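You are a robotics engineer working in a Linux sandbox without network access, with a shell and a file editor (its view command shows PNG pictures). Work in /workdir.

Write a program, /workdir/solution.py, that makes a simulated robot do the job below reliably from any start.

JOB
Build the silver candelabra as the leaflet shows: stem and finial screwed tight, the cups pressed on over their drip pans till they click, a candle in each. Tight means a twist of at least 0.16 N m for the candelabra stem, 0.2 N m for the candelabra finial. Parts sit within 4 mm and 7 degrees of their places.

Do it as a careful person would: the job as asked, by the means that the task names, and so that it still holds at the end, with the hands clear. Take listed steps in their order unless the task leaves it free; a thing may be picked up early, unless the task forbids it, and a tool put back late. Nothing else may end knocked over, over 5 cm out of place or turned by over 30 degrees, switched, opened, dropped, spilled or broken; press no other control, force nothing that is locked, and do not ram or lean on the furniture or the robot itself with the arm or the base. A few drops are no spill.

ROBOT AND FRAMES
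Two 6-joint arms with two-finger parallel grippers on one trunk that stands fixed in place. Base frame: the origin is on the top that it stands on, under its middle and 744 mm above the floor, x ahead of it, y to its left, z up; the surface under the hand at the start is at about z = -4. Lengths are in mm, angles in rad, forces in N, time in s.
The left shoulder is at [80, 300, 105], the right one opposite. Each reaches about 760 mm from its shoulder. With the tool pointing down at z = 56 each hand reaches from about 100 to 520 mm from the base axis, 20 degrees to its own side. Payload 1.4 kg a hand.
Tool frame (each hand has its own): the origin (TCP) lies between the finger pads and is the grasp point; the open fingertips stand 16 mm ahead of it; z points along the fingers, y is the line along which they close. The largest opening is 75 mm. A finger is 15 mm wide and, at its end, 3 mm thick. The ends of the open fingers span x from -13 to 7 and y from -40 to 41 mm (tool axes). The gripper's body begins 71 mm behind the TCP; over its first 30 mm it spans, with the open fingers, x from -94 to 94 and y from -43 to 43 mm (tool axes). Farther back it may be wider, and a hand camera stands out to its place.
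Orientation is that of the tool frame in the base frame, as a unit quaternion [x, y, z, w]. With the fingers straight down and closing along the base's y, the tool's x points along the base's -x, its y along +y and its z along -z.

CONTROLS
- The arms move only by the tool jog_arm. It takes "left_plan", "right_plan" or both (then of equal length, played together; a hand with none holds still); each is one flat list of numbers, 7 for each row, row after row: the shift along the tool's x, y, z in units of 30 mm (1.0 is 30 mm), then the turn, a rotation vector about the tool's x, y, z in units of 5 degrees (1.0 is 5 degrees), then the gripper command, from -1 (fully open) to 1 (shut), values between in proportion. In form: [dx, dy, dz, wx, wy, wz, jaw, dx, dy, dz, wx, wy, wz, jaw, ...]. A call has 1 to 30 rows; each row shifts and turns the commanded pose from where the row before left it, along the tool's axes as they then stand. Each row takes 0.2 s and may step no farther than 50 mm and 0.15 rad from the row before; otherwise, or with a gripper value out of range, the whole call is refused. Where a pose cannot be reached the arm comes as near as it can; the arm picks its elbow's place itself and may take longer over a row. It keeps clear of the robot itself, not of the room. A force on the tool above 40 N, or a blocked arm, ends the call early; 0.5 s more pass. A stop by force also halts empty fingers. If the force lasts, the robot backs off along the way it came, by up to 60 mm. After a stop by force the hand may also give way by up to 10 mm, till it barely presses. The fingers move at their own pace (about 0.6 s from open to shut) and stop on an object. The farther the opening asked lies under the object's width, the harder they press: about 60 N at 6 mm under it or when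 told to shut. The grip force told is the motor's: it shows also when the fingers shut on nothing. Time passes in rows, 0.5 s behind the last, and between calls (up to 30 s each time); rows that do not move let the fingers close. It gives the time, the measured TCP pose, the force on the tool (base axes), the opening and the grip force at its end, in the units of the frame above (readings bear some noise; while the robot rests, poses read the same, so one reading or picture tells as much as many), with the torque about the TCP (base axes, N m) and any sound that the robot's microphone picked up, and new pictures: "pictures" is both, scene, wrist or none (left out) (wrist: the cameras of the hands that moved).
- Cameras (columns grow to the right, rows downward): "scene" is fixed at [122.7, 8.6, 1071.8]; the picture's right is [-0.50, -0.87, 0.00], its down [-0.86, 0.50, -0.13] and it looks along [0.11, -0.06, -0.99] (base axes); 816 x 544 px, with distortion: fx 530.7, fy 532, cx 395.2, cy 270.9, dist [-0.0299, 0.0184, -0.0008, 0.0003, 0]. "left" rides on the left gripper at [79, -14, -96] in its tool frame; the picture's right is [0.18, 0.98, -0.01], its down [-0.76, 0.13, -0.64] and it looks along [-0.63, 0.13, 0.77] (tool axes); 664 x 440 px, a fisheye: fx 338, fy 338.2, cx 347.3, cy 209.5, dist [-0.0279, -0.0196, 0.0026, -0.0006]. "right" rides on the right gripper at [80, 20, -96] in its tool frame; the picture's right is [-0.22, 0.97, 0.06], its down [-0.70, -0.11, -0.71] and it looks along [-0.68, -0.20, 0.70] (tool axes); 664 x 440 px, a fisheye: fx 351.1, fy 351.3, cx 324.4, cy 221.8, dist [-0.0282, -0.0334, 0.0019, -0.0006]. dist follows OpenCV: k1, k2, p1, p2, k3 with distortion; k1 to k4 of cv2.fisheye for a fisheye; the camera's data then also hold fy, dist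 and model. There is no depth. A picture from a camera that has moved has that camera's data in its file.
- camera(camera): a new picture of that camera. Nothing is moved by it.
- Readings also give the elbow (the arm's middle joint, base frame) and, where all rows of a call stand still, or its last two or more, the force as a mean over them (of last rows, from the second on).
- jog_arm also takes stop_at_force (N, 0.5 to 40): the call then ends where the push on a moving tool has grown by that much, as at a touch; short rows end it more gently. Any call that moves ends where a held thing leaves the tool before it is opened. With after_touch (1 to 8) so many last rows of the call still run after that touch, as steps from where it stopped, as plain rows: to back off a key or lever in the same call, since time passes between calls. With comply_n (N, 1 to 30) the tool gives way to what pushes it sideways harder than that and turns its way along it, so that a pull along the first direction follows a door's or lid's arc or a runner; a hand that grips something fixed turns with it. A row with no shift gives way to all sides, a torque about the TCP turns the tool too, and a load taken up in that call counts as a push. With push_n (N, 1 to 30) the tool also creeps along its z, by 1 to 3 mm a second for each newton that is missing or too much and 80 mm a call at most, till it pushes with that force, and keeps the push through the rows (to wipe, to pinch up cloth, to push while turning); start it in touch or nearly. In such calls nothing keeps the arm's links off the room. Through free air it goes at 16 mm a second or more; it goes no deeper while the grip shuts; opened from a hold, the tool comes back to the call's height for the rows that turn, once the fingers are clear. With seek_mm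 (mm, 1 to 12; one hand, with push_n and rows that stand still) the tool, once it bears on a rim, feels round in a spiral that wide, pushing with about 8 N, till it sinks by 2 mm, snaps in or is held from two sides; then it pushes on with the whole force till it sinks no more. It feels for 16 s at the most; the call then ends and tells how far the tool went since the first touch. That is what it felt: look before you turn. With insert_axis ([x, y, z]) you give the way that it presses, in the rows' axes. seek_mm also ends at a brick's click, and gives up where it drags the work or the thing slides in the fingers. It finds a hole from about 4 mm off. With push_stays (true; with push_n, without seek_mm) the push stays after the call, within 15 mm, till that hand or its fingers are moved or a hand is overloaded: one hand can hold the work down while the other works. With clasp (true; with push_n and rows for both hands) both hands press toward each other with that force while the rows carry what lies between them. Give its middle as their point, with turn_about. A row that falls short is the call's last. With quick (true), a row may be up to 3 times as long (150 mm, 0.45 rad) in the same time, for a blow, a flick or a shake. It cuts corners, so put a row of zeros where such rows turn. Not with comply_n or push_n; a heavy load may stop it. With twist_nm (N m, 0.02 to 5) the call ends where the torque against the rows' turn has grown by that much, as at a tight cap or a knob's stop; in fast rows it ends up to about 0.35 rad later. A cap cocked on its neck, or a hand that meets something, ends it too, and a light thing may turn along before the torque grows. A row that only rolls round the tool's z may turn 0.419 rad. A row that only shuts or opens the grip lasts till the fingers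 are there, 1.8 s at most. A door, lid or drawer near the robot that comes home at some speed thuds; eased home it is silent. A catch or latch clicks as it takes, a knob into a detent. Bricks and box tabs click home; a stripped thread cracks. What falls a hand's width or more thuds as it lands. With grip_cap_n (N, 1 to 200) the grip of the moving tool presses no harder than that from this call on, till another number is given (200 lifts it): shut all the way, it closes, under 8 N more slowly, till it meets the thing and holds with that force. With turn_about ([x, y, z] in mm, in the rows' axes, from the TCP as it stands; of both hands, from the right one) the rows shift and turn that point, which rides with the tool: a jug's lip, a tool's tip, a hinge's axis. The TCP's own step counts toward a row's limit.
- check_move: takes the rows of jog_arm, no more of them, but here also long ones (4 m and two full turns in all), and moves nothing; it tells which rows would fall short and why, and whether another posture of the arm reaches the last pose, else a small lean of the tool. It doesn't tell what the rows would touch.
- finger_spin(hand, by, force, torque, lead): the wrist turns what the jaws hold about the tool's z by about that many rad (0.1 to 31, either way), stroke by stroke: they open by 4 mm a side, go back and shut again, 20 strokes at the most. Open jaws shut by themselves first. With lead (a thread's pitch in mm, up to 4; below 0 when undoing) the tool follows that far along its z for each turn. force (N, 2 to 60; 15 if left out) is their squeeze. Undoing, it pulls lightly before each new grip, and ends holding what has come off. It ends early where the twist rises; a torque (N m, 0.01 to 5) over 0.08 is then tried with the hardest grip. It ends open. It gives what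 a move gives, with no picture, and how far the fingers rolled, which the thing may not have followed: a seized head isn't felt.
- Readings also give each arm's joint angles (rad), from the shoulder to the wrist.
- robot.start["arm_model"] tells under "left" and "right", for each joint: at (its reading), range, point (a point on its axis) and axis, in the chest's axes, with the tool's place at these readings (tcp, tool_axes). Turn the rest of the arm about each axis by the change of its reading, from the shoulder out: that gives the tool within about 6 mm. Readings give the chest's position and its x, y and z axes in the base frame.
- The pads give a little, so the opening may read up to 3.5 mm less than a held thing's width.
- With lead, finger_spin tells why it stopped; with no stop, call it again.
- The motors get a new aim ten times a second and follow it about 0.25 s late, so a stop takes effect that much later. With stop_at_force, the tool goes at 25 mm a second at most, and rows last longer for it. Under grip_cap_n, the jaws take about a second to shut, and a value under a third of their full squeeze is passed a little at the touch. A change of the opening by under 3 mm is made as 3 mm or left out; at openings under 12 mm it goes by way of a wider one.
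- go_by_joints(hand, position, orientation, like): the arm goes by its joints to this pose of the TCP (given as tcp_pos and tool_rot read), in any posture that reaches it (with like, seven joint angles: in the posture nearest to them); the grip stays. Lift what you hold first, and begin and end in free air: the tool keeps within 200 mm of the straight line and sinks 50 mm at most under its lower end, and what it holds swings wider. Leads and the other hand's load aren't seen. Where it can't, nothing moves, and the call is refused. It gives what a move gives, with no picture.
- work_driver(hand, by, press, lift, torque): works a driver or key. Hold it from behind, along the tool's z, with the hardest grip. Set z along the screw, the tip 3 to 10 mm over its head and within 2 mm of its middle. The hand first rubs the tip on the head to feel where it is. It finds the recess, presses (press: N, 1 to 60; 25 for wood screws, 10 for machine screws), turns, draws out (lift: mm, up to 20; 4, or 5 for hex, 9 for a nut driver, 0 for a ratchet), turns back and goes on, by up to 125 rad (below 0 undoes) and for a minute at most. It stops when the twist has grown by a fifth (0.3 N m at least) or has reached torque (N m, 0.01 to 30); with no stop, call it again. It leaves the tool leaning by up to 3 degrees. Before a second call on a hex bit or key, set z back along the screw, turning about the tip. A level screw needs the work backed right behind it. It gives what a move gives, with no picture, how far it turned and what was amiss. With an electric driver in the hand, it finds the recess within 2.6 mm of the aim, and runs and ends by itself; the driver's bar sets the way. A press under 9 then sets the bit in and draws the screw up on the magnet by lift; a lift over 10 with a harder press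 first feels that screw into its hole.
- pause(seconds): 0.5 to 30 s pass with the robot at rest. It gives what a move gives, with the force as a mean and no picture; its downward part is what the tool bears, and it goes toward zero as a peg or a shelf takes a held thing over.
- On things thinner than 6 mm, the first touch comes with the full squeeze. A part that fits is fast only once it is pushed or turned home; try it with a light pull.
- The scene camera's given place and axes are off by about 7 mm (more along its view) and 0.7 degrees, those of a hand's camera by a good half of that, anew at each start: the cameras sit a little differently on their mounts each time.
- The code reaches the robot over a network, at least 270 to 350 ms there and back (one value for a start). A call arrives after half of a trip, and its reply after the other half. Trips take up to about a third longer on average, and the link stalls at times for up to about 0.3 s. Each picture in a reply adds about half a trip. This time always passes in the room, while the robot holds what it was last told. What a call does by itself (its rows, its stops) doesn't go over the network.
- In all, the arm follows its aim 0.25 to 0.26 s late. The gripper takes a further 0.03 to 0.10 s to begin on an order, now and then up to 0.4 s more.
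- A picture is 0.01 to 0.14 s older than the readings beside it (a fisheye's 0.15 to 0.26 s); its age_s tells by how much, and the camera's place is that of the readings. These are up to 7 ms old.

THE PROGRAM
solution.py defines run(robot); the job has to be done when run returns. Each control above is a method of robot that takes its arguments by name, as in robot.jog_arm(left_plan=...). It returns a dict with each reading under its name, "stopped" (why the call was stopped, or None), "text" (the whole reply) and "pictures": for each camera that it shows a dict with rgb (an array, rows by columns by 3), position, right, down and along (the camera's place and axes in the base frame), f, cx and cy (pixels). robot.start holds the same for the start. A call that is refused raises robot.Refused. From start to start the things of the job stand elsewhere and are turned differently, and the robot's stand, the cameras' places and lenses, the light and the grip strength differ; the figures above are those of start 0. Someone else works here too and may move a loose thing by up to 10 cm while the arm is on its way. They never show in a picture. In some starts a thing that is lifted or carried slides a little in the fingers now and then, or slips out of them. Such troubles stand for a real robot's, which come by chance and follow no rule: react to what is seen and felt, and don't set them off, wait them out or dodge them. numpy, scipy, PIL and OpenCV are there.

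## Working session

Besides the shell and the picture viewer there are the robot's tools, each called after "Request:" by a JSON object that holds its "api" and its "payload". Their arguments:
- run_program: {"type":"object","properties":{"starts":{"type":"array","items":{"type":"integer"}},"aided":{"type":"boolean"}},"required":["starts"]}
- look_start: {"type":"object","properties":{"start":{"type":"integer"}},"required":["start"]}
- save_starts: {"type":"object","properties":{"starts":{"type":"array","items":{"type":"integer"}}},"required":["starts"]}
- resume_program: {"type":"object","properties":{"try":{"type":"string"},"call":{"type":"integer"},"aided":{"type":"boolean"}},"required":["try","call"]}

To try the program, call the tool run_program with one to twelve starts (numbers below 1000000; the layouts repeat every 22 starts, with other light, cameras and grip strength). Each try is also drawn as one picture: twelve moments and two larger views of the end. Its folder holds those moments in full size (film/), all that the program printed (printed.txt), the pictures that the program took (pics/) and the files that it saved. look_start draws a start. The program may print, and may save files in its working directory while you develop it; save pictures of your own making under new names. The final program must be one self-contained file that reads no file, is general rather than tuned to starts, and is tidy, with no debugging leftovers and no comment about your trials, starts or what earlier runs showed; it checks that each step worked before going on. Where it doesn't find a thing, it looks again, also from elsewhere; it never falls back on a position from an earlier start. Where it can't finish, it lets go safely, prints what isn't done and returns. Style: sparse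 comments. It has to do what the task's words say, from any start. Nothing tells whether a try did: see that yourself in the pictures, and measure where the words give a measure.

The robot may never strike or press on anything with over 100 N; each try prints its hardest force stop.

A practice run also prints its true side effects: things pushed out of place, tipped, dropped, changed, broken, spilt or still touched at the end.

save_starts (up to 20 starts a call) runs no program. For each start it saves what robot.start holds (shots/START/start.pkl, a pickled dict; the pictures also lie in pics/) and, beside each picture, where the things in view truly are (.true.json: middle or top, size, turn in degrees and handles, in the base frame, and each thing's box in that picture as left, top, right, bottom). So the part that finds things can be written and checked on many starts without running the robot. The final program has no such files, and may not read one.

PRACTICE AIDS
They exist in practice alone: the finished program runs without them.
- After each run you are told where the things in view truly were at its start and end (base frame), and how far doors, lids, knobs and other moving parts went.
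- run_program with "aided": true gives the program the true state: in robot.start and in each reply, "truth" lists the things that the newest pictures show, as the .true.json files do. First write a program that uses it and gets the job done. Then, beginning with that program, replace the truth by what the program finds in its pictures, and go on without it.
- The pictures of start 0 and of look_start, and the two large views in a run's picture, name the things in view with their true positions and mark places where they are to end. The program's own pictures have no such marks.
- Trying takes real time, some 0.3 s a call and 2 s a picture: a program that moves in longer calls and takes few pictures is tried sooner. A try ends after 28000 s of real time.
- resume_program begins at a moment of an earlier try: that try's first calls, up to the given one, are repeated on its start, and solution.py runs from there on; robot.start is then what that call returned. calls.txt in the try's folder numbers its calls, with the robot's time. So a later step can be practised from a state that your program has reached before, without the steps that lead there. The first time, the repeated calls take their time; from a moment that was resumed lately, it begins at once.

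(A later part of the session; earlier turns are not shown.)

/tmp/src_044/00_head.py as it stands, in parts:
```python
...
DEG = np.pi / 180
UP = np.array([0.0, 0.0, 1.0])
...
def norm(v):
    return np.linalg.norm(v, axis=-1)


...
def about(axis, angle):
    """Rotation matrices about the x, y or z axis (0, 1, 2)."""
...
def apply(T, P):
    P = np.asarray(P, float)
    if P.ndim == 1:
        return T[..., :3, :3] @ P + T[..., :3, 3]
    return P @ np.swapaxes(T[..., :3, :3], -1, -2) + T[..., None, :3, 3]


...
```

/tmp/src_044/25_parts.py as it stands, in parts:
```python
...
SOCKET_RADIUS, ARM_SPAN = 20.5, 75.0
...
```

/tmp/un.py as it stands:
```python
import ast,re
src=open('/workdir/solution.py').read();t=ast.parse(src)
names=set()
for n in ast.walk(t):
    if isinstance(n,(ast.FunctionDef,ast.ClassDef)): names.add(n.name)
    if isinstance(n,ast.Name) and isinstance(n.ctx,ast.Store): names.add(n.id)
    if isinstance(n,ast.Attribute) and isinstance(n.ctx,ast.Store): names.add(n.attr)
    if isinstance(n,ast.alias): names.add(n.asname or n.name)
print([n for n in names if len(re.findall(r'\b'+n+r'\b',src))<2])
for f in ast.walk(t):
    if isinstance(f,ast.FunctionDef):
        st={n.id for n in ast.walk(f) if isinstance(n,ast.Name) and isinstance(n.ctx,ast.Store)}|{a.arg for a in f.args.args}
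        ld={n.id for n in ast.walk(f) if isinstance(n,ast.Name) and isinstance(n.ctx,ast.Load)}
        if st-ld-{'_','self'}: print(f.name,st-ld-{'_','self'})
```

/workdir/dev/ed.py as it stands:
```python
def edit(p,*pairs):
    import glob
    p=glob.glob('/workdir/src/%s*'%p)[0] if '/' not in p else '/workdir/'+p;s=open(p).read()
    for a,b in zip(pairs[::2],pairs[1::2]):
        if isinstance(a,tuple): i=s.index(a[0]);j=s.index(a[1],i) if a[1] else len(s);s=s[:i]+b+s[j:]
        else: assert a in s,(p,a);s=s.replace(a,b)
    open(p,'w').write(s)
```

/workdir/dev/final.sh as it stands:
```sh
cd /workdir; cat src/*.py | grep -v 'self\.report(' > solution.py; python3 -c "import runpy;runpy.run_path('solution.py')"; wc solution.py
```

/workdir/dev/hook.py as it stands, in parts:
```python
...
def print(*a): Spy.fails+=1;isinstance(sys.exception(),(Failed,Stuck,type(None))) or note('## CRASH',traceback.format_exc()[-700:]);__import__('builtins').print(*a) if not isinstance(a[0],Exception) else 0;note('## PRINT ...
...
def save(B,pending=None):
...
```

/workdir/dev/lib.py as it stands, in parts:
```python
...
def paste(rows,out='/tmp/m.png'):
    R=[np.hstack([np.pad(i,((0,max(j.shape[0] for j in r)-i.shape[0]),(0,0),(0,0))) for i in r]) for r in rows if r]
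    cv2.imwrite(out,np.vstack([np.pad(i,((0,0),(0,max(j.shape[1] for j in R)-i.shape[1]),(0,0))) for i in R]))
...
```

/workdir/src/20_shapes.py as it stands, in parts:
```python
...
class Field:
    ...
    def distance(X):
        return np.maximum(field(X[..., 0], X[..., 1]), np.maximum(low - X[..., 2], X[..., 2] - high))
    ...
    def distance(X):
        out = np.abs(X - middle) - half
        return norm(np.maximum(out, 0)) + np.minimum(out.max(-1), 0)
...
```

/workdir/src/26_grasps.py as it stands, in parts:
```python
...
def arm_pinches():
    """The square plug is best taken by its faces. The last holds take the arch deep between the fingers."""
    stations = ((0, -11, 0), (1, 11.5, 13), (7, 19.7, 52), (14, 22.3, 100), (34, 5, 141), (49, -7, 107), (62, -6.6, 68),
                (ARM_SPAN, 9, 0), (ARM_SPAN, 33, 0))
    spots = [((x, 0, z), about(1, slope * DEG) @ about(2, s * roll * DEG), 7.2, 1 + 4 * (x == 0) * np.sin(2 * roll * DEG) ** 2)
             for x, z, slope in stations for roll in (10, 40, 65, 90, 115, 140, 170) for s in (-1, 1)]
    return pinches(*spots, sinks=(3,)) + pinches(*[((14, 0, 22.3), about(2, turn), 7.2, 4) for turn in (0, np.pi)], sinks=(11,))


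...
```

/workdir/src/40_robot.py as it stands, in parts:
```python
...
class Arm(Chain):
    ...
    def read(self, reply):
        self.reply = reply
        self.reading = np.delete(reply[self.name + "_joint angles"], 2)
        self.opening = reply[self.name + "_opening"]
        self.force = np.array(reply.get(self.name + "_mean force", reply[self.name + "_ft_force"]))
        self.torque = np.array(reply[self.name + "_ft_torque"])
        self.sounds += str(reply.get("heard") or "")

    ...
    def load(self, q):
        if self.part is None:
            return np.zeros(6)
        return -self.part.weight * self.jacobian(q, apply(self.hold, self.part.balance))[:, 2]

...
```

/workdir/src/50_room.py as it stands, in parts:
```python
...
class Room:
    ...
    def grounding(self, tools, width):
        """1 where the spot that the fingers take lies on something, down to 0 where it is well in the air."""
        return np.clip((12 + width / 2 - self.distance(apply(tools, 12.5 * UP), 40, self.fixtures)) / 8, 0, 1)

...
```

```bash
cd /workdir; export OMP_NUM_THREADS=1; cat runs/045_start482/log.txt | cut -c1-400 | tail -30; ls runs/045_start482; grep -n "def explore" -A60 src/70_hands.py
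```

```text
103 t227    search | arm[ 613 -641]0.9 arm[ 613 -640]0.9 arm[ 664 -631]0.9 arm[ 419 -734]0.8 cup[ 609 -219]0.7
103 t227 # explored {} table -4.4
103 t227 # VARIANT 1
103 t227 # end real 444 busy 184 cpu 58 mem 376
a03b6da7c.npz
a13b136c5.npz
a2c7b8ec3.npz
a4f295c24.npz
a76a7ad02.npz
a830cbc75.npz
aac135f9a.npz
abc3beaac.npz
af2219a2a.npz
afc052353.npz
calls.txt
film
film.png
log.txt
pics
printed.txt
s0103.pkl
sends.pkl
solution.py
v0010.pkl
v0014.pkl
v0017.pkl
v0020.pkl
v0023.pkl
v0027.pkl
v0030.pkl
v0033.pkl
v0036.pkl
v0040.pkl
v0043.pkl
v0046.pkl
v0052.pkl
v0056.pkl
v0059.pkl
v0062.pkl
v0065.pkl
v0069.pkl
v0072.pkl
v0075.pkl
v0078.pkl
v0082.pkl
v0085.pkl
v0088.pkl
v0091.pkl
v0095.pkl
v0098.pkl
v0101.pkl
102:    def explore(self):
103-        room, views = self.room, self.sweep()
104-        self.ground = ground = Ground(self.arms, views, calibrate(self.arms, views))
105-        spots = table_grid(STEP, 0)[..., :2]
106-        from_arms, from_trays = (np.min([norm(spots - p[:2]) for p in points], 0) for points in (
107-            [a.base for a in self.arms], [np.array([300, -150]), *(p.centre for p in ground.trays)]))
108-        self.doubt = np.float32(0.4 * grown(ground.covered([], 190), -10) + 0.3 * footprint(ground.mats, -20) + ~grown(ground.top, 20)
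109-                                + np.maximum(from_arms - 620, 0) / 600 + np.maximum(from_trays - 380, 0) / 400)
110-        room.fixtures, room.inland, chart = ground.fixtures, STEP * ndimage.distance_transform_edt(ground.top), Chart(ground, views)
111-        room.parts, unsure = chart.search(NEEDED, room.fixtures, self.doubt)
112-        room.set_map(ground.table, ground.heights(room.parts + unsure))
113-        self.seek(chart, [p.centre for p in unsure if self.missing()[p.kind]], self.doubt, 14)
114-        room.set_map(ground.table, ground.heights(room.parts))
115-
116-    def seek(self, chart, hints, doubt, patience):
117-        """Has a closer look at the likeliest spots till nothing is missing."""
118-        room, spots = self.room, table_grid(STEP, 0)[..., :2]
119-        seen, chart.bodies = np.zeros(doubt.shape, bool), [p.body for p in room.parts if p.top > room.table + 60]
120-        for _ in range(patience):
121-            if not any(self.missing().values()):
122-                break
123-            hints = [h for h in hints if not seen[map_cell(h)] and all(norm(h - p.centre) > 20 for p in room.parts)]
124-            promise = chart.glints(room.parts + room.fixtures, doubt) + 0.35 * np.exp(-blur(chart.sums[1, ..., 3], 8) / 0.3)
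125-            spot = hints.pop(0)[:2] if hints else spots.reshape(-1, 2)[np.argmax(promise - 2 * seen - (spots[..., 0] < -30))]
126-            for view in self.peek(np.r_[spot, room.table + 15]):
127-                chart.add(view)
128-            away = norm(spots - spot)
129-            seen |= away < 60
130-            room.parts += chart.search(self.missing(), room.parts + room.fixtures, np.minimum(doubt, 0.1) + (away > 130), 14)[0]
131-
132-    def examine(self, part):
133-        """Has a closer look at a loose part."""
134-        chart, part.examined = Chart(self.ground, []), True
135-        chart.views = self.peek(part.centre, 3)
136-        if chart.views and chart.merit(part, [p for p in self.room.parts + self.room.fixtures if p is not part]) < 0.88:
137-            raise Lost(part, part.centre)
138-        self.room.bed(part)
139-
140-    def find_again(self, where):
141-        """Looks for what is missing: round that point, then all over the table."""
142-        room, chart = self.room, Chart(self.ground, [], [p.body for p in self.room.parts if p.placed])
143-        for view in self.peek(np.r_[where[:2], room.table + 15], 3, 270):
144-            chart.add(view)
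145-        doubt = self.doubt + np.maximum(norm(table_grid(STEP, 0)[..., :2] - where[:2]) - 130, 0) / 500
146-        for patience in (2, 12):
147-            found, unsure = chart.search(self.missing(), room.parts + room.fixtures, doubt, 40)
148-            room.parts += found
149-            hints, self.hints = self.hints + unsure, [p for p in unsure if p.merit > 1.1]
150-            self.seek(chart, [p.centre for p in hints if self.missing()[p.kind]], doubt, patience)
151-            if patience == 12 or not any(self.missing().values()):
152-                return
153-            doubt = self.doubt
154-            for view in self.sweep():
155-                chart.add(self.ground.register(view))
156-
157-
158-# ---------------------------------------------------------------- handling parts
159-
160-SLIPS = np.array([(0, 15, 0), (0, 32, 0), (0, 52, 0), (18, 0, 0), (0, 0, 18), (13, 0, 13), (13, 0, -13)])
161-
162-
```

```bash
cd /workdir; export OMP_NUM_THREADS=1; python3 - <<'E'
exec(open('/workdir/dev/ed.py').read())
edit('26','''    """The square plug is best taken by its faces. The last holds take the arch deep between the fingers."""
    stations = ((0, -11, 0), (1, 11.5, 13), (7, 19.7, 52), (14, 22.3, 100), (34, 5, 141), (49, -7, 107), (62, -6.6, 68),
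                (ARM_SPAN, 9, 0), (ARM_SPAN, 33, 0))
    spots = [((x, 0, z), about(1, slope * DEG) @ about(2, s * roll * DEG), 7.2, 1 + 4 * (x == 0) * np.sin(2 * roll * DEG) ** 2)
''','''    """The square plug is best taken by its faces, and not at its collar. The last holds take the arch deep between the fingers."""
    stations = ((0, -11, 0), (1, 11.5, 13), (7, 19.7, 52), (14, 22.3, 100), (34, 5, 141), (49, -7, 107), (62, -6.6, 68),
                (ARM_SPAN, 9, 0), (ARM_SPAN, 33, 0))
    spots = [((x, 0, z), about(1, slope * DEG) @ about(2, s * roll * DEG), 7.2, 1 + 4 * (x == 1) + 4 * (x == 0) * np.sin(2 * roll * DEG) ** 2)
''')
edit('50','(12 + width / 2 - self.distance(apply(tools, 12.5 * UP), 40, self.fixtures)) / 8','(8 + width / 2 - self.distance(apply(tools, 12.5 * UP), 40, self.fixtures)) / 5')
E
grep -n '"arm"' -B1 -A6 src/20_shapes.py | head -40; sh dev/final.sh; python3 /tmp/un.py; (python3 dev/mock.py 11 > /tmp/m11.txt 2>&1 &  python3 dev/mock.py 16 > /tmp/m16.txt 2>&1; wait); tail -5 /tmp/m11.txt /tmp/m16.txt | cut -c1-600
```

```text
  2936  18933 151367 solution.py
['__call__']
add {'total'}
tail: option used in invalid context -- 5
```

```bash
cd /workdir; for f in /tmp/m11.txt /tmp/m16.txt; do tail -n 5 $f | cut -c1-900; done; grep -n 'arm' src/25_parts.py src/20_shapes.py | head; cat src/25_parts.py
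```

```text
11 cpu168 t1197 stL r170 huR[4,0] fiL r135 arL arL arR arL[1,9] M9 H paL paR paR paR cuR p62 cuR_ cuL p58 cuR_ cuL p59 cuR_[8,0] cuR p52 caR caR caR caR
16 cpu118 t1254 stR r170 huR fiR r135 arR arL[3,6] M6 H arR[1,10] M10 H arR[1,4] paR paR paR paR cuR p61 cuR p80 cuR_ cuR p55 cuR_ cuR p51 caR caR caR caR
src/25_parts.py:24:    "arm": Shape(prism([square(3.5)], -19.8, 1), prism([square(5.7)], 0, 6.1),
src/25_parts.py:35:    "arm tray": Shape(slab(324, -114, 114, 0, 8), slab(260, 30, 39, 8, 18), slab(260, 79, 99, 8, 28),


def hub_outline():
    quarter = np.vstack([[[28, -7.4], [28, 7.4]], arc(14.2, 31.4, 58.6, 4)])
    turns = [about(2, k * np.pi / 2)[:2, :2].T for k in range(4)]
    holes = [square(3.9, SOCKET_RADIUS)[::-1] @ t for t in turns]
    return [np.vstack([quarter @ t for t in turns]), arc(7, 345, 0, 24), *holes]


def pegs(xs, y, top):
    return [lathe([(0, 8), (3.5, 8), (3.5, top), (0, top)], x, y, 4) for x in xs]


SOCKET_RADIUS, ARM_SPAN = 20.5, 75.0
SHAPES = {
    "foot": Shape(lathe([(0, 0), (69.5, 0), (69, 6.9), (64, 10), (57.5, 15.1), (34.5, 20.2), (21, 29), (17, 34),
                         (3.5, 34), (3.5, 46.5), (2.5, 47.5), (0, 47.5)], step=2)),
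    "stem": Shape(lathe([(3.8, 12), (3.8, 0), (16, 0), (16, 14), (10.3, 22), (14.2, 34), (14.2, 56), (9, 70.8),
                         (12.4, 79), (12.4, 85), (6.6, 85), (6.6, 103.7), (3.5, 103.7), (3.5, 117.5), (2.5, 118.5),
                         (0, 118.5)])),
    "hub": Shape(prism(hub_outline(), 0, 22)),
    "finial": Shape(lathe([(3.8, 12), (3.8, 0), (11.1, 0), (11.1, 13.7), (7.3, 20), (13.2, 33), (13.2, 45.7),
                           (4.2, 56.2), (5.3, 62.4), (0, 68.5)])),
    "arm": Shape(prism([square(3.5)], -19.8, 1), prism([square(5.7)], 0, 6.1),
                 tube([(0, 4), (3, 16.6), (11, 22.8), (22, 20.8), (30.6, 9.2), (42.2, -5), (55.8, -9.1),
                       (68.4, -4.1), (ARM_SPAN, 5.6), (ARM_SPAN, 15)], 3.6),
                 lathe([(0, 12.7), (3.6, 12.7), (10.9, 20.4), (10.9, 23.5), (3.6, 23.5), (3.6, 38.7), (3, 39.7),
                        (0, 39.7)], ARM_SPAN)),
    "pan": Shape(lathe([(4.2, 2.3), (4.2, 0), (10, 0), (26, 5.3), (26, 11.4), (24.7, 11.4), (24.7, 5.7), (10, 2.3),
                        (4.2, 2.3), (4.2, 2.2)])),
    "cup": Shape(lathe([(0, 0), (9.4, 0), (9.3, 3.6), (8.1, 6.6), (8.4, 11), (13.5, 17.2), (13.5, 35.1), (14.1, 38),
                        (11.4, 38), (10.5, 36), (10.5, 20), (0, 20)])),
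    "candle": Shape(lathe([(0, 0), (10, 0), (10, 82), (2.5, 94), (0.8, 94), (0.8, 102), (0, 102)])),
    "pan tray": Shape(slab(324, -114, 114, 0, 8), slab(274, -93, -59, 8, 26), *pegs((-120, -40, 40, 120), 0, 16)),
    "arm tray": Shape(slab(324, -114, 114, 0, 8), slab(260, 30, 39, 8, 18), slab(260, 79, 99, 8, 28),
                      *pegs((-112, 112), -70, 16)),
    "plate": Shape(slab(84, -114, 114, 0, 22)),
    "mast": Shape(lathe([(0, 0), (57, 0), (57, 20), (30, 40), (0, 40)], step=8),
                  lathe([(0, 0), (50, 0), (50, 700), (0, 700)], -20, step=8)),
}
```

Request:
{"api": "run_program", "payload": {"starts": [274,275,276,277,278,279,280,281,282,283]}}

```text
start 274: the program ran to its end; ended at 2818 s after 1192 calls; force stops 0; side effects: none; picture: runs/046_start274/film.png
truly, at the start (base frame, mm): candelabra foot middle [224.0, -158.0, 14.0], turned 129.0 degrees; candelabra hub middle [287.0, 38.0, 10.0], turned 97.0 degrees; candelabra arm middle [350.0, 165.0, 9.0], turned -92.0 degrees; red candle middle [200.0, -477.0, 46.0], turned 159.0 degrees; candelabra arm middle [114.0, -42.0, -1.0], turned 57.0 degrees; drip pan middle [264.0, -317.0, 12.0], turned 115.0 degrees; red candle middle [279.0, -468.0, 46.0], turned -35.0 degrees; candelabra arm middle [141.0, 139.0, 3.0], turned -135.0 degrees; drip pan middle [343.0, -309.0, 12.0], turned 64.0 degrees; red candle middle [359.0, -460.0, 46.0], turned 53.0 degrees; candelabra arm middle [478.0, 192.0, 6.0], turned 44.0 degrees; drip pan middle [423.0, -300.0, 12.0], turned 71.0 degrees; red candle middle [439.0, -451.0, 46.0], turned -69.0 degrees; candelabra stem middle [386.0, 48.0, 13.0], turned -121.0 degrees; candelabra finial middle [411.0, -43.0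, 4.0], turned -15.0 degrees; candle cup middle [182.0, -525.0, 5.0], turned 175.0 degrees
truly, at the end (base frame, mm): candelabra foot middle [328.0, -127.0, 14.0], turned 116.0 degrees; candelabra hub middle [328.0, -127.0, 121.0], turned 150.0 degrees; candelabra arm middle [275.0, -96.0, 140.0], turned 150.0 degrees; drip pan middle [244.0, -79.0, 158.0], turned 136.0 degrees; red candle middle [414.0, -177.0, 220.0], turned 156.0 degrees; candelabra arm middle [358.0, -74.0, 140.0], turned 60.0 degrees; drip pan middle [376.0, -43.0, 158.0], turned 46.0 degrees; red candle middle [377.0, -40.0, 220.0], turned 12.0 degrees; candelabra arm middle [381.0, -157.0, 140.0], turned -30.0 degrees; drip pan middle [279.0, -210.0, 158.0], turned 101.0 degrees; red candle middle [241.0, -77.0, 220.0], turned 92.0 degrees; candelabra arm middle [297.0, -179.0, 140.0], turned -120.0 degrees; drip pan middle [411.0, -176.0, 158.0], turned 59.0 degrees; red candle middle [275.0, -212.0, 221.0], turned -70.0 degrees; candelabra stem middle [328.0, -127.0, 84.0], turned -86.0 degrees; candelabra finial middle [328.0, -127.0, 166.0], turned 152.0 degrees
the goal is out of reach
The candelabra is built.

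start 275: the program ran to its end; ended at 2602 s after 1075 calls; force stops 0; side effects: none; picture: runs/046_start275/film.png
truly, at the start (base frame, mm): candelabra foot middle [370.0, -104.0, 19.0], turned 98.0 degrees; candelabra hub middle [253.0, -135.0, 7.0], turned 56.0 degrees; candelabra arm middle [174.0, 59.0, 7.0], turned -106.0 degrees; drip pan middle [191.0, -273.0, 17.0], turned -106.0 degrees; candelabra arm middle [554.0, 165.0, 8.0], turned -34.0 degrees; drip pan middle [270.0, -285.0, 17.0], turned -64.0 degrees; red candle middle [247.0, -435.0, 51.0], turned -75.0 degrees; candelabra arm middle [204.0, 197.0, 8.0], turned 148.0 degrees; drip pan middle [350.0, -297.0, 17.0], turned -154.0 degrees; red candle middle [333.0, -421.0, 51.0], turned 96.0 degrees; candelabra arm middle [420.0, 70.0, 12.0], turned 36.0 degrees; drip pan middle [429.0, -310.0, 17.0], turned -99.0 degrees; red candle middle [405.0, -460.0, 51.0], turned -173.0 degrees; candelabra stem middle [501.0, 16.0, 14.0], turned -136.0 degrees; candelabra finial middle [293.0, 352.0, 17.0], turned 97.0 degrees; candle cup middle [91.0, -140.0, 9.0], turned 90.0 degrees
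truly, at the end (base frame, mm): candelabra foot middle [367.0, -107.0, 19.0], turned 92.0 degrees; candelabra hub middle [366.0, -107.0, 126.0], turned 177.0 degrees; candelabra arm middle [427.0, -110.0, 145.0], turned -3.0 degrees; drip pan middle [371.0, -10.0, 163.0], turned -28.0 degrees; red candle middle [267.0, -102.0, 225.0], turned 150.0 degrees; candelabra arm middle [305.0, -104.0, 145.0], turned 177.0 degrees; drip pan middle [463.0, -111.0, 163.0], turned -24.0 degrees; red candle middle [361.0, -207.0, 225.0], turned -95.0 degrees; candelabra arm middle [369.0, -46.0, 145.0], turned 87.0 degrees; drip pan middle [270.0, -103.0, 163.0], turned -100.0 degrees; red candle middle [371.0, -7.0, 225.0], turned 103.0 degrees; candelabra arm middle [363.0, -168.0, 145.0], turned -93.0 degrees; drip pan middle [362.0, -203.0, 163.0], turned -103.0 degrees; red candle middle [466.0, -112.0, 225.0], turned -146.0 degrees; candelabra stem middle [367.0, -107.0, 89.0], turned 47.0 degrees; candelabra finial middle [367.0, -107.0, 171.0], turned 79.0 degrees
The candelabra is built.

start 276: the program ran to its end; ended at 2906 s after 1214 calls; force stops 0; side effects: none; picture: runs/046_start276/film.png
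truly, at the start (base frame, mm): candelabra foot middle [358.0, -257.0, 15.0], turned 29.0 degrees; candelabra hub middle [380.0, -75.0, 10.0], turned -75.0 degrees; candelabra arm middle [203.0, 191.0, 3.0], turned 179.0 degrees; drip pan middle [296.0, -445.0, 13.0], turned 82.0 degrees; red candle middle [313.0, -597.0, 46.0], turned 33.0 degrees; candelabra arm middle [249.0, -93.0, 5.0], turned -163.0 degrees; drip pan middle [376.0, -437.0, 13.0], turned 150.0 degrees; red candle middle [392.0, -588.0, 46.0], turned 76.0 degrees; candelabra arm middle [293.0, -42.0, 10.0], turned 159.0 degrees; drip pan middle [455.0, -428.0, 13.0], turned 74.0 degrees; red candle middle [472.0, -579.0, 46.0], turned 111.0 degrees; candelabra arm middle [321.0, 50.0, 9.0], turned 114.0 degrees; drip pan middle [535.0, -419.0, 13.0], turned 149.0 degrees; red candle middle [551.0, -570.0, 46.0], turned 80.0 degrees; candelabra stem middle [383.0, 30.0, 15.0], turned 115.0 degrees; candelabra finial middle [110.0, 41.0, 5.0], turned -154.0 degrees
truly, at the end (base frame, mm): candelabra foot middle [423.0, -268.0, 15.0], turned 30.0 degrees; candelabra hub middle [422.0, -268.0, 121.0], turned -172.0 degrees; candelabra arm middle [482.0, -260.0, 141.0], turned 8.0 degrees; drip pan middle [409.0, -172.0, 159.0], turned 82.0 degrees; red candle middle [436.0, -367.0, 221.0], turned -4.0 degrees; candelabra arm middle [413.0, -208.0, 141.0], turned 98.0 degrees; drip pan middle [325.0, -282.0, 159.0], turned 178.0 degrees; red candle middle [407.0, -170.0, 221.0], turned 84.0 degrees; candelabra arm middle [362.0, -277.0, 141.0], turned -172.0 degrees; drip pan middle [518.0, -255.0, 159.0], turned 13.0 degrees; red candle middle [521.0, -254.0, 221.0], turned 149.0 degrees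; candelabra arm middle [430.0, -329.0, 141.0], turned -82.0 degrees; drip pan middle [435.0, -364.0, 159.0], turned 124.0 degrees; red candle middle [323.0, -283.0, 221.0], turned 74.0 degrees; candelabra stem middle [423.0, -268.0, 85.0], turned 157.0 degrees; candelabra finial middle [423.0, -268.0, 166.0], turned 132.0 degrees
the foot is gone
the cup is gone
the cup is gone
The candelabra is built.

start 277: the program ran to its end; ended at 2588 s after 1086 calls; force stops 0; side effects: none; picture: runs/046_start277/film.png
truly, at the start (base frame, mm): candelabra foot middle [391.0, -292.0, 14.0], turned 92.0 degrees; candelabra hub middle [233.0, -159.0, 2.0], turned -17.0 degrees; candelabra arm middle [176.0, -91.0, -1.0], turned 143.0 degrees; drip pan middle [260.0, -431.0, 12.0], turned 95.0 degrees; red candle middle [236.0, -579.0, 46.0], turned -158.0 degrees; candelabra arm middle [560.0, 109.0, -1.0], turned 130.0 degrees; drip pan middle [340.0, -428.0, 12.0], turned -88.0 degrees; red candle middle [345.0, -580.0, 46.0], turned -134.0 degrees; candelabra arm middle [417.0, -103.0, -1.0], turned 167.0 degrees; drip pan middle [420.0, -426.0, 12.0], turned -108.0 degrees; red candle middle [425.0, -578.0, 46.0], turned -26.0 degrees; candelabra arm middle [334.0, 57.0, 11.0], turned -123.0 degrees; drip pan middle [500.0, -423.0, 12.0], turned 71.0 degrees; red candle middle [505.0, -575.0, 46.0], turned 130.0 degrees; candelabra stem middle [509.0, -182.0, 5.0], turned -146.0 degrees; candelabra finial middle [167.0, -258.0, 4.0], turned -100.0 degrees
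truly, at the end (base frame, mm): candelabra foot middle [387.0, -292.0, 14.0], turned 87.0 degrees; candelabra hub middle [386.0, -292.0, 121.0], turned 59.0 degrees; candelabra arm middle [418.0, -240.0, 140.0], turned 59.0 degrees; drip pan middle [303.0, -243.0, 158.0], turned 145.0 degrees; red candle middle [438.0, -207.0, 220.0], turned -137.0 degrees; candelabra arm middle [438.0, -324.0, 140.0], turned -31.0 degrees; drip pan middle [437.0, -209.0, 158.0], turned -160.0 degrees; red candle middle [300.0, -242.0, 220.0], turned -120.0 degrees; candelabra arm middle [355.0, -344.0, 140.0], turned -121.0 degrees; drip pan middle [336.0, -375.0, 158.0], turned 165.0 degrees; red candle middle [472.0, -344.0, 220.0], turned -29.0 degrees; candelabra arm middle [334.0, -261.0, 140.0], turned 149.0 degrees; drip pan middle [469.0, -342.0, 158.0], turned 38.0 degrees; red candle middle [334.0, -377.0, 220.0], turned -160.0 degrees; candelabra stem middle [387.0, -292.0, 84.0], turned 123.0 degrees; candelabra finial middle [387.0, -292.0, 166.0], turned -160.0 degrees
The candelabra is built.

start 278: the program ran to its end; ended at 2584 s after 1098 calls; force stops 0; side effects: none; picture: runs/046_start278/film.png
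truly, at the start (base frame, mm): candelabra foot middle [368.0, 77.0, 19.0], turned -101.0 degrees; candelabra hub middle [589.0, 394.0, 6.0], turned 46.0 degrees; candelabra arm middle [277.0, 271.0, 9.0], turned 91.0 degrees; drip pan middle [217.0, -57.0, 17.0], turned 28.0 degrees; red candle middle [186.0, -206.0, 50.0], turned -71.0 degrees; candelabra arm middle [163.0, 291.0, 4.0], turned -69.0 degrees; drip pan middle [295.0, -73.0, 17.0], turned 135.0 degrees; red candle middle [264.0, -222.0, 50.0], turned 106.0 degrees; candelabra arm middle [183.0, 516.0, 4.0], turned -145.0 degrees; drip pan middle [373.0, -89.0, 17.0], turned -112.0 degrees; red candle middle [355.0, -211.0, 50.0], turned -47.0 degrees; candelabra arm middle [400.0, 355.0, 12.0], turned -145.0 degrees; drip pan middle [452.0, -105.0, 17.0], turned -122.0 degrees; red candle middle [421.0, -254.0, 50.0], turned -14.0 degrees; candelabra stem middle [342.0, 221.0, 11.0], turned 149.0 degrees; candelabra finial middle [291.0, 194.0, 9.0], turned -38.0 degrees
truly, at the end (base frame, mm): candelabra foot middle [370.0, 87.0, 19.0], turned -117.0 degrees; candelabra hub middle [369.0, 87.0, 125.0], turned -10.0 degrees; candelabra arm middle [380.0, 147.0, 145.0], turned 80.0 degrees; drip pan middle [464.0, 71.0, 163.0], turned 10.0 degrees; red candle middle [387.0, 186.0, 225.0], turned 39.0 degrees; candelabra arm middle [358.0, 27.0, 145.0], turned -100.0 degrees; drip pan middle [387.0, 183.0, 163.0], turned 163.0 degrees; red candle middle [467.0, 70.0, 225.0], turned 172.0 degrees; candelabra arm middle [309.0, 98.0, 145.0], turned 170.0 degrees; drip pan middle [274.0, 105.0, 163.0], turned 155.0 degrees; red candle middle [271.0, 106.0, 225.0], turned -13.0 degrees; candelabra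 arm middle [429.0, 77.0, 145.0], turned -10.0 degrees; drip pan middle [351.0, -8.0, 163.0], turned 148.0 degrees; red candle middle [351.0, -11.0, 225.0], turned 9.0 degrees; candelabra stem middle [370.0, 87.0, 89.0], turned 58.0 degrees; candelabra finial middle [370.0, 87.0, 170.0], turned 135.0 degrees
The candelabra is built.

start 279: the program ran to its end; ended at 6438 s after 2559 calls; force stops 0; side effects: none; picture: runs/046_start279/film.png
truly, at the start (base frame, mm): candelabra foot middle [368.0, -191.0, 16.0], turned 140.0 degrees; candelabra hub middle [402.0, -33.0, 7.0], turned 164.0 degrees; candelabra arm middle [235.0, 160.0, 12.0], turned -179.0 degrees; drip pan middle [252.0, -373.0, 14.0], turned -154.0 degrees; red candle middle [261.0, -524.0, 47.0], turned 39.0 degrees; candelabra arm middle [212.0, 21.0, 8.0], turned 107.0 degrees; drip pan middle [331.0, -368.0, 14.0], turned -71.0 degrees; red candle middle [341.0, -520.0, 47.0], turned -55.0 degrees; candelabra arm middle [439.0, 167.0, 11.0], turned -166.0 degrees; drip pan middle [411.0, -363.0, 14.0], turned 77.0 degrees; red candle middle [421.0, -515.0, 47.0], turned 122.0 degrees; candelabra arm middle [435.0, 207.0, 32.0], turned 6.0 degrees; drip pan middle [491.0, -358.0, 14.0], turned -155.0 degrees; red candle middle [496.0, -482.0, 47.0], turned 102.0 degrees; candelabra stem middle [88.0, 89.0, 7.0], turned -174.0 degrees; candelabra finial middle [561.0, 121.0, 6.0], turned 57.0 degrees
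truly, at the end (base frame, mm): candelabra foot middle [421.0, -214.0, 16.0], turned 137.0 degrees; candelabra hub middle [421.0, -214.0, 122.0], turned 88.0 degrees; candelabra arm middle [422.0, -153.0, 142.0], turned 88.0 degrees; drip pan middle [252.0, -373.0, 14.0], turned -154.0 degrees; red candle middle [261.0, -524.0, 47.0], turned 39.0 degrees; candelabra arm middle [482.0, -215.0, 142.0], turned -2.0 degrees; drip pan middle [517.0, -216.0, 160.0], turned -57.0 degrees; red candle middle [321.0, -211.0, 222.0], turned -90.0 degrees; candelabra arm middle [360.0, -212.0, 142.0], turned 178.0 degrees; drip pan middle [423.0, -117.0, 160.0], turned 172.0 degrees; red candle middle [521.0, -216.0, 222.0], turned -178.0 degrees; candelabra arm middle [437.0, 211.0, 43.0], turned 8.0 degrees; drip pan middle [324.0, -211.0, 160.0], turned -128.0 degrees; red candle middle [423.0, -114.0, 222.0], turned 119.0 degrees; candelabra stem middle [421.0, -214.0, 86.0], turned -68.0 degrees; candelabra finial middle [421.0, -214.0, 167.0], turned 165.0 degrees
the foot is gone
the arm is gone
the arm is gone
the arm sits badly in the fingers
the arm is gone
the next arm is not to be found
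the next arm is not to be found
the next arm is not to be found
the next arm is not to be found
Not done: 1 candle, 1 pan, 1 arm, 1 cup.

start 280: the program ran to its end; ended at 2889 s after 1160 calls; force stops 0; side effects: none; picture: runs/046_start280/film.png
truly, at the start (base frame, mm): candelabra foot middle [359.0, -339.0, 15.0], turned -63.0 degrees; candelabra hub middle [315.0, -124.0, 10.0], turned 63.0 degrees; candelabra arm middle [150.0, -180.0, 0.0], turned -94.0 degrees; drip pan middle [152.0, -456.0, 13.0], turned 73.0 degrees; red candle middle [138.0, -607.0, 46.0], turned 46.0 degrees; candelabra arm middle [113.0, -45.0, 0.0], turned -37.0 degrees; drip pan middle [231.0, -463.0, 13.0], turned -128.0 degrees; red candle middle [218.0, -614.0, 46.0], turned -167.0 degrees; candelabra arm middle [488.0, -126.0, 8.0], turned 156.0 degrees; drip pan middle [311.0, -470.0, 13.0], turned 106.0 degrees; red candle middle [298.0, -621.0, 46.0], turned -4.0 degrees; candelabra arm middle [432.0, -246.0, 0.0], turned -28.0 degrees; drip pan middle [391.0, -477.0, 13.0], turned -5.0 degrees; red candle middle [371.0, -600.0, 46.0], turned -116.0 degrees; candelabra stem middle [238.0, -235.0, 6.0], turned -167.0 degrees; candelabra finial middle [324.0, -31.0, 13.0], turned -95.0 degrees
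truly, at the end (base frame, mm): candelabra foot middle [350.0, -337.0, 15.0], turned -74.0 degrees; candelabra hub middle [350.0, -337.0, 121.0], turned 54.0 degrees; candelabra arm middle [386.0, -288.0, 141.0], turned 54.0 degrees; drip pan middle [407.0, -258.0, 159.0], turned -165.0 degrees; red candle middle [269.0, -278.0, 221.0], turned 163.0 degrees; candelabra arm middle [301.0, -301.0, 141.0], turned 143.0 degrees; drip pan middle [428.0, -394.0, 159.0], turned 168.0 degrees; red candle middle [409.0, -256.0, 221.0], turned -32.0 degrees; candelabra arm middle [399.0, -373.0, 141.0], turned -36.0 degrees; drip pan middle [292.0, -415.0, 159.0], turned 93.0 degrees; red candle middle [290.0, -417.0, 221.0], turned -61.0 degrees; candelabra arm middle [314.0, -386.0, 141.0], turned -126.0 degrees; drip pan middle [271.0, -280.0, 159.0], turned -69.0 degrees; red candle middle [430.0, -396.0, 221.0], turned -124.0 degrees; candelabra stem middle [350.0, -337.0, 85.0], turned 86.0 degrees; candelabra finial middle [350.0, -337.0, 166.0], turned 173.0 degrees
the stem is gone
the arm is gone
the goal is out of reach
the arm is gone
The candelabra is built.

start 281: the program ran to its end; ended at 2754 s after 1164 calls; force stops 0; side effects: none; picture: runs/046_start281/film.png
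truly, at the start (base frame, mm): candelabra foot middle [323.0, -294.0, 20.0], turned -149.0 degrees; candelabra hub middle [487.0, -45.0, 15.0], turned 77.0 degrees; candelabra arm middle [332.0, 22.0, 13.0], turned -172.0 degrees; drip pan middle [274.0, -451.0, 18.0], turned 94.0 degrees; red candle middle [317.0, -597.0, 51.0], turned -117.0 degrees; candelabra arm middle [347.0, -120.0, 5.0], turned -121.0 degrees; drip pan middle [351.0, -429.0, 18.0], turned -86.0 degrees; red candle middle [394.0, -574.0, 51.0], turned 28.0 degrees; candelabra arm middle [180.0, 70.0, 10.0], turned 17.0 degrees; drip pan middle [428.0, -406.0, 18.0], turned -74.0 degrees; red candle middle [471.0, -552.0, 51.0], turned 19.0 degrees; candelabra arm middle [461.0, -133.0, 5.0], turned -179.0 degrees; drip pan middle [504.0, -383.0, 18.0], turned -147.0 degrees; red candle middle [547.0, -529.0, 51.0], turned 173.0 degrees; candelabra stem middle [452.0, 24.0, 18.0], turned 146.0 degrees; candelabra finial middle [181.0, -58.0, 11.0], turned 138.0 degrees
truly, at the end (base frame, mm): candelabra foot middle [349.0, -237.0, 20.0], turned -167.0 degrees; candelabra hub middle [348.0, -237.0, 126.0], turned 59.0 degrees; candelabra arm middle [380.0, -185.0, 146.0], turned 59.0 degrees; drip pan middle [431.0, -287.0, 164.0], turned 69.0 degrees; red candle middle [399.0, -152.0, 226.0], turned -87.0 degrees; candelabra arm middle [296.0, -206.0, 146.0], turned 149.0 degrees; drip pan middle [298.0, -320.0, 164.0], turned -115.0 degrees; red candle middle [433.0, -289.0, 226.0], turned 15.0 degrees; candelabra arm middle [400.0, -269.0, 146.0], turned -31.0 degrees; drip pan middle [265.0, -188.0, 164.0], turned -55.0 degrees; red candle middle [262.0, -187.0, 226.0], turned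 36.0 degrees; candelabra arm middle [316.0, -289.0, 146.0], turned -121.0 degrees; drip pan middle [398.0, -155.0, 164.0], turned -124.0 degrees; red candle middle [296.0, -323.0, 226.0], turned -133.0 degrees; candelabra stem middle [349.0, -237.0, 90.0], turned -140.0 degrees; candelabra finial middle [349.0, -237.0, 171.0], turned -81.0 degrees
the other hand misses the arm
The candelabra is built.

start 282: the program ran to its end; ended at 2772 s after 1149 calls; force stops 0; side effects: none; picture: runs/046_start282/film.png
truly, at the start (base frame, mm): candelabra foot middle [271.0, -206.0, 22.0], turned -157.0 degrees; candelabra hub middle [432.0, -155.0, 9.0], turned -103.0 degrees; candelabra arm middle [169.0, -32.0, 11.0], turned -132.0 degrees; drip pan middle [259.0, -470.0, 20.0], turned 148.0 degrees; red candle middle [292.0, -619.0, 53.0], turned -52.0 degrees; candelabra arm middle [327.0, 50.0, 19.0], turned -75.0 degrees; drip pan middle [337.0, -453.0, 20.0], turned 52.0 degrees; red candle middle [370.0, -601.0, 53.0], turned 57.0 degrees; candelabra arm middle [458.0, 104.0, 35.0], turned -87.0 degrees; drip pan middle [416.0, -436.0, 20.0], turned -22.0 degrees; red candle middle [448.0, -584.0, 53.0], turned 166.0 degrees; candelabra arm middle [411.0, -52.0, 15.0], turned 154.0 degrees; drip pan middle [494.0, -418.0, 20.0], turned -125.0 degrees; red candle middle [526.0, -567.0, 53.0], turned 130.0 degrees; candelabra stem middle [295.0, -70.0, 20.0], turned 97.0 degrees; candelabra finial middle [528.0, 93.0, 12.0], turned 65.0 degrees
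truly, at the end (base frame, mm): candelabra foot middle [330.0, -228.0, 22.0], turned -169.0 degrees; candelabra hub middle [330.0, -228.0, 128.0], turned -30.0 degrees; candelabra arm middle [383.0, -259.0, 148.0], turned -30.0 degrees; drip pan middle [414.0, -277.0, 166.0], turned -140.0 degrees; red candle middle [416.0, -278.0, 228.0], turned -55.0 degrees; candelabra arm middle [277.0, -198.0, 148.0], turned 150.0 degrees; drip pan middle [379.0, -144.0, 166.0], turned 141.0 degrees; red candle middle [380.0, -142.0, 228.0], turned 91.0 degrees; candelabra arm middle [299.0, -281.0, 148.0], turned -120.0 degrees; drip pan middle [247.0, -179.0, 166.0], turned 20.0 degrees; red candle middle [243.0, -178.0, 228.0], turned -158.0 degrees; candelabra arm middle [361.0, -175.0, 148.0], turned 60.0 degrees; drip pan middle [280.0, -311.0, 166.0], turned -81.0 degrees; red candle middle [278.0, -313.0, 228.0], turned 120.0 degrees; candelabra stem middle [330.0, -228.0, 92.0], turned 145.0 degrees; candelabra finial middle [330.0, -228.0, 173.0], turned -164.0 degrees
The candelabra is built.

start 283: the program ran to its end; ended at 2801 s after 1194 calls; force stops 0; side effects: none; picture: runs/046_start283/film.png
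truly, at the start (base frame, mm): candelabra foot middle [345.0, -202.0, 16.0], turned 124.0 degrees; candelabra hub middle [281.0, 221.0, 11.0], turned 166.0 degrees; candelabra arm middle [122.0, 20.0, 1.0], turned -16.0 degrees; drip pan middle [155.0, -426.0, 14.0], turned -164.0 degrees; red candle middle [142.0, -578.0, 47.0], turned 27.0 degrees; candelabra arm middle [243.0, 43.0, 9.0], turned 177.0 degrees; drip pan middle [235.0, -433.0, 14.0], turned -118.0 degrees; red candle middle [222.0, -584.0, 47.0], turned 77.0 degrees; candelabra arm middle [465.0, -17.0, 11.0], turned -87.0 degrees; drip pan middle [315.0, -440.0, 14.0], turned -153.0 degrees; red candle middle [302.0, -591.0, 47.0], turned 20.0 degrees; candelabra arm middle [216.0, -86.0, 4.0], turned -105.0 degrees; drip pan middle [394.0, -447.0, 14.0], turned 88.0 degrees; red candle middle [381.0, -598.0, 47.0], turned 114.0 degrees; candelabra stem middle [526.0, 81.0, 14.0], turned 20.0 degrees; candelabra finial middle [490.0, 150.0, 5.0], turned 79.0 degrees
truly, at the end (base frame, mm): candelabra foot middle [341.0, -203.0, 16.0], turned 121.0 degrees; candelabra hub middle [340.0, -203.0, 122.0], turned 88.0 degrees; candelabra arm middle [338.0, -264.0, 142.0], turned -92.0 degrees; drip pan middle [343.0, -106.0, 160.0], turned -36.0 degrees; red candle middle [343.0, -103.0, 222.0], turned 42.0 degrees; candelabra arm middle [401.0, -205.0, 142.0], turned -2.0 degrees; drip pan middle [437.0, -206.0, 160.0], turned -28.0 degrees; red candle middle [336.0, -303.0, 222.0], turned 70.0 degrees; candelabra arm middle [342.0, -142.0, 142.0], turned 88.0 degrees; drip pan middle [244.0, -201.0, 160.0], turned -51.0 degrees; red candle middle [240.0, -201.0, 222.0], turned 29.0 degrees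; candelabra arm middle [279.0, -201.0, 142.0], turned 178.0 degrees; drip pan middle [337.0, -299.0, 160.0], turned 97.0 degrees; red candle middle [440.0, -206.0, 222.0], turned 111.0 degrees; candelabra stem middle [341.0, -203.0, 86.0], turned 103.0 degrees; candelabra finial middle [341.0, -203.0, 167.0], turned 145.0 degrees
the cup is gone
The candelabra is built.
```

```bash
cd /workdir; cp solution.py /tmp/final_046.py; cp solution.py dev/final_046.py; rm -rf /tmp/src_046; cp -r src /tmp/src_046; ls runs/046_start279 runs/046_start279/film; ls runs/046_start279/pics | wc -l; ls runs/046_start279/pics | head -8; head -c 1500 runs/046_start279/calls.txt; df -h /workdir | tail -1
```

```text
runs/046_start279:
calls.txt
film
film.png
pics
printed.txt
solution.py

runs/046_start279/film:
00_0s.png
01_120s.png
02_272s.png
03_684s.png
04_1054s.png
05_1611s.png
06_2220s.png
07_3201s.png
08_3743s.png
09_4613s.png
10_5385s.png
11_6438s.png
1238
000_left.json
000_left.png
000_right.json
000_right.png
000_scene.json
000_scene.png
013_left.json
013_left.png
1 3.1 s jog_arm
2 4.2 s go_by_joints
3 5.6 s jog_arm
4 8.7 s jog_arm
5 9.7 s go_by_joints
6 11.2 s jog_arm
7 18.0 s jog_arm
8 19.2 s jog_arm
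9 20.3 s go_by_joints
10 21.3 s jog_arm
11 28.4 s jog_arm
12 30.5 s jog_arm
13 31.5 s go_by_joints
14 32.5 s jog_arm
15 36.7 s jog_arm
16 37.8 s go_by_joints
17 38.8 s jog_arm
18 41.6 s jog_arm
19 42.6 s go_by_joints
20 43.6 s jog_arm
21 47.2 s jog_arm
22 48.2 s go_by_joints
23 49.2 s jog_arm
24 56.4 s jog_arm
25 58.4 s jog_arm
26 59.4 s go_by_joints
27 60.5 s jog_arm
28 64.7 s jog_arm
29 65.7 s go_by_joints
30 66.8 s jog_arm
31 69.5 s jog_arm
32 70.5 s go_by_joints
33 71.5 s jog_arm
34 75.2 s jog_arm
35 76.2 s go_by_joints
36 77.2 s jog_arm
37 84.2 s jog_arm
38 86.3 s jog_arm
39 87.3 s go_by_joints
40 88.3 s jog_arm
41 92.5 s jog_arm
42 93.6 s go_by_joints
43 94.6 s jog_arm
44 97.3 s jog_arm
45 98.3 s go_by_joints
46 99.3 s jog_arm
47 102.2 s jog_arm
48 103.2 s go_by_joints
49 110.0 s jog_arm
50 111.3 s jog_arm
51 112.3 s go_by_joints
52 113.3 s jog_arm
53 120.4 s jog_arm
54 122.5 s jog_arm
55 123.6 s go_by_joints
56 124.6 s jog_arm
57 128.8 s jog_arm
58 129.9 s go_by_joints
59 130.9 s jog_arm
60 133.5 s jog_arm
61 134.6 s go_by_joints
62 135.6 s jog_arm
63 139.2 s jog_arm
64 140.2 s go_by_joints
65 141.2 s jog_arm
66 148.3 s jog_arm
67 150.3 s jog_arm
68 151.3 s go_by_joints
69 152.3 s jog_arm
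70 156.5 s jog_arm
71 157.5 s go_by_joints
72 158.6 s jog_arm
73 161.3 s jog_arm
74 162.3 s go_by_joints
75 163.3 s jog_arm
76 166.9 s jog_arm
7/dev/vda        252G   25G   57G  31% /
```

View /workdir/runs/046_start279/film.png

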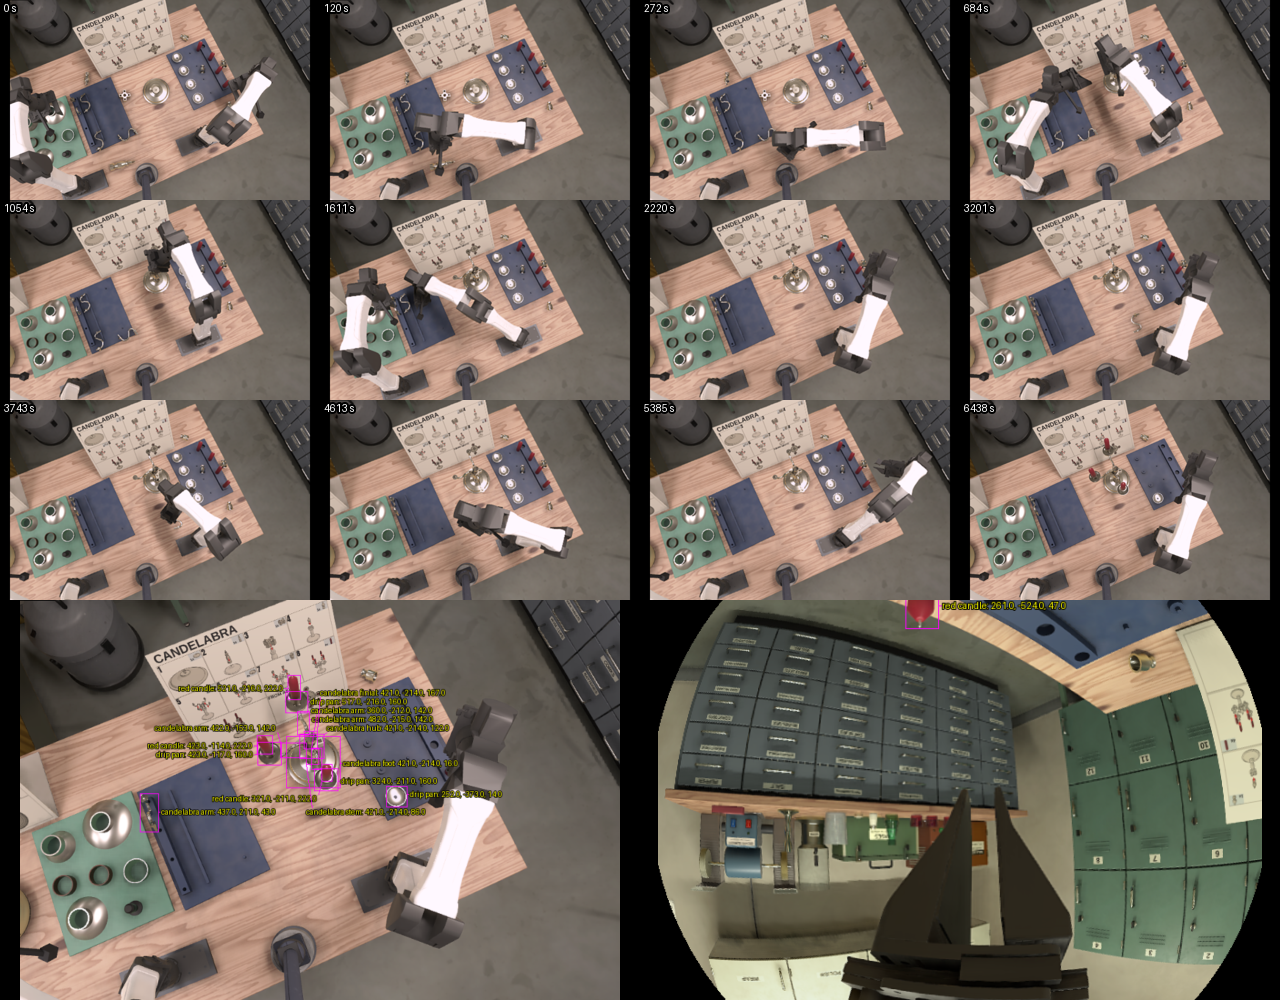

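```bash
cd /workdir; export OMP_NUM_THREADS=1; cat runs/046_start279/pics/013_left.json; echo; cat > /tmp/crop279.py <<'E'
import json,glob,numpy as np,cv2,sys
from PIL import Image,ImageDraw
P=np.array([437,211,43.])
out=[]
for f in sorted(glob.glob('/workdir/runs/046_start279/pics/*.json'),key=lambda s:int(s.split('/')[-1].split('_')[0])):
    if 'scene' in f: continue
    d=json.load(open(f))
    R=np.array([d['right'],d['down'],d['along']]);X=R@(P-np.array(d['position']))
    if X[2]<=0: continue
    th=np.arctan2(np.hypot(X[0],X[1]),X[2]);r=np.linalg.norm(X)
    if th<0.5 and r<330:
        uv=np.array([d['cx'],d['cy']])+d['f']*th*X[:2]/np.hypot(X[0],X[1])
        out.append((f,uv,r))
print(len(out),[o[0].split('/')[-1][:-5] for o in out])
sel=out[::max(1,len(out)//24)][:24]
M=Image.new('RGB',(6*220,4*220))
for k,(f,uv,r) in enumerate(sel):
    h=75*340/r
    im=Image.open(f[:-5]+'.png').crop((int(uv[0]-h),int(uv[1]-h),int(uv[0]+h),int(uv[1]+h))).resize((220,220),Image.LANCZOS)
    ImageDraw.Draw(im).text((2,2),f.split('/')[-1][:-5],fill='yellow')
    M.paste(im,(k%6*220,k//6*220))
M.save('/tmp/m.png')
E
python3 /tmp/crop279.py
```

```text
{"position": [289.1, 94.6, 330.0], "right": [0.2573, -0.9654, -0.0435], "down": [-0.9567, -0.2607, 0.1295], "along": [-0.1363, 0.0082, -0.9907], "f": 316.1, "cx": 329.4, "cy": 218.5, "fy": 316.3, "dist": [0.0111, -0.03, 0.0061, 0.0006], "model": "fisheye", "age_s": 0.227}
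67 ['000_left', '030_left', '043_left', '558_left', '610_left', '669_left', '672_left', '675_left', '678_left', '681_left', '684_left', '690_right', '696_left', '706_left', '709_left', '712_left', '715_left', '718_left', '724_left', '745_left', '755_left', '830_left', '833_left', '863_left', '866_left', '925_left', '929_left', '1063_left', '1074_left', '1148_left', '1151_left', '1163_right', '1241_left', '1245_left', '1293_left', '1296_left', '1299_left', '1302_left', '1305_left', '1308_left', '1311_left', '1330_left', '1340_left', '1414_left', '1417_left', '1430_left', '1433_left', '1607_left', '1617_left', '1699_left', '1702_left', '1705_left', '1732_left', '1760_left', '1834_left', '1844_left', '1918_left', '1921_left', '1937_left', '1979_left', '2004_left', '2065_left', '2075_left', '2157_left', '2160_left', '2194_left', '2197_left']
```

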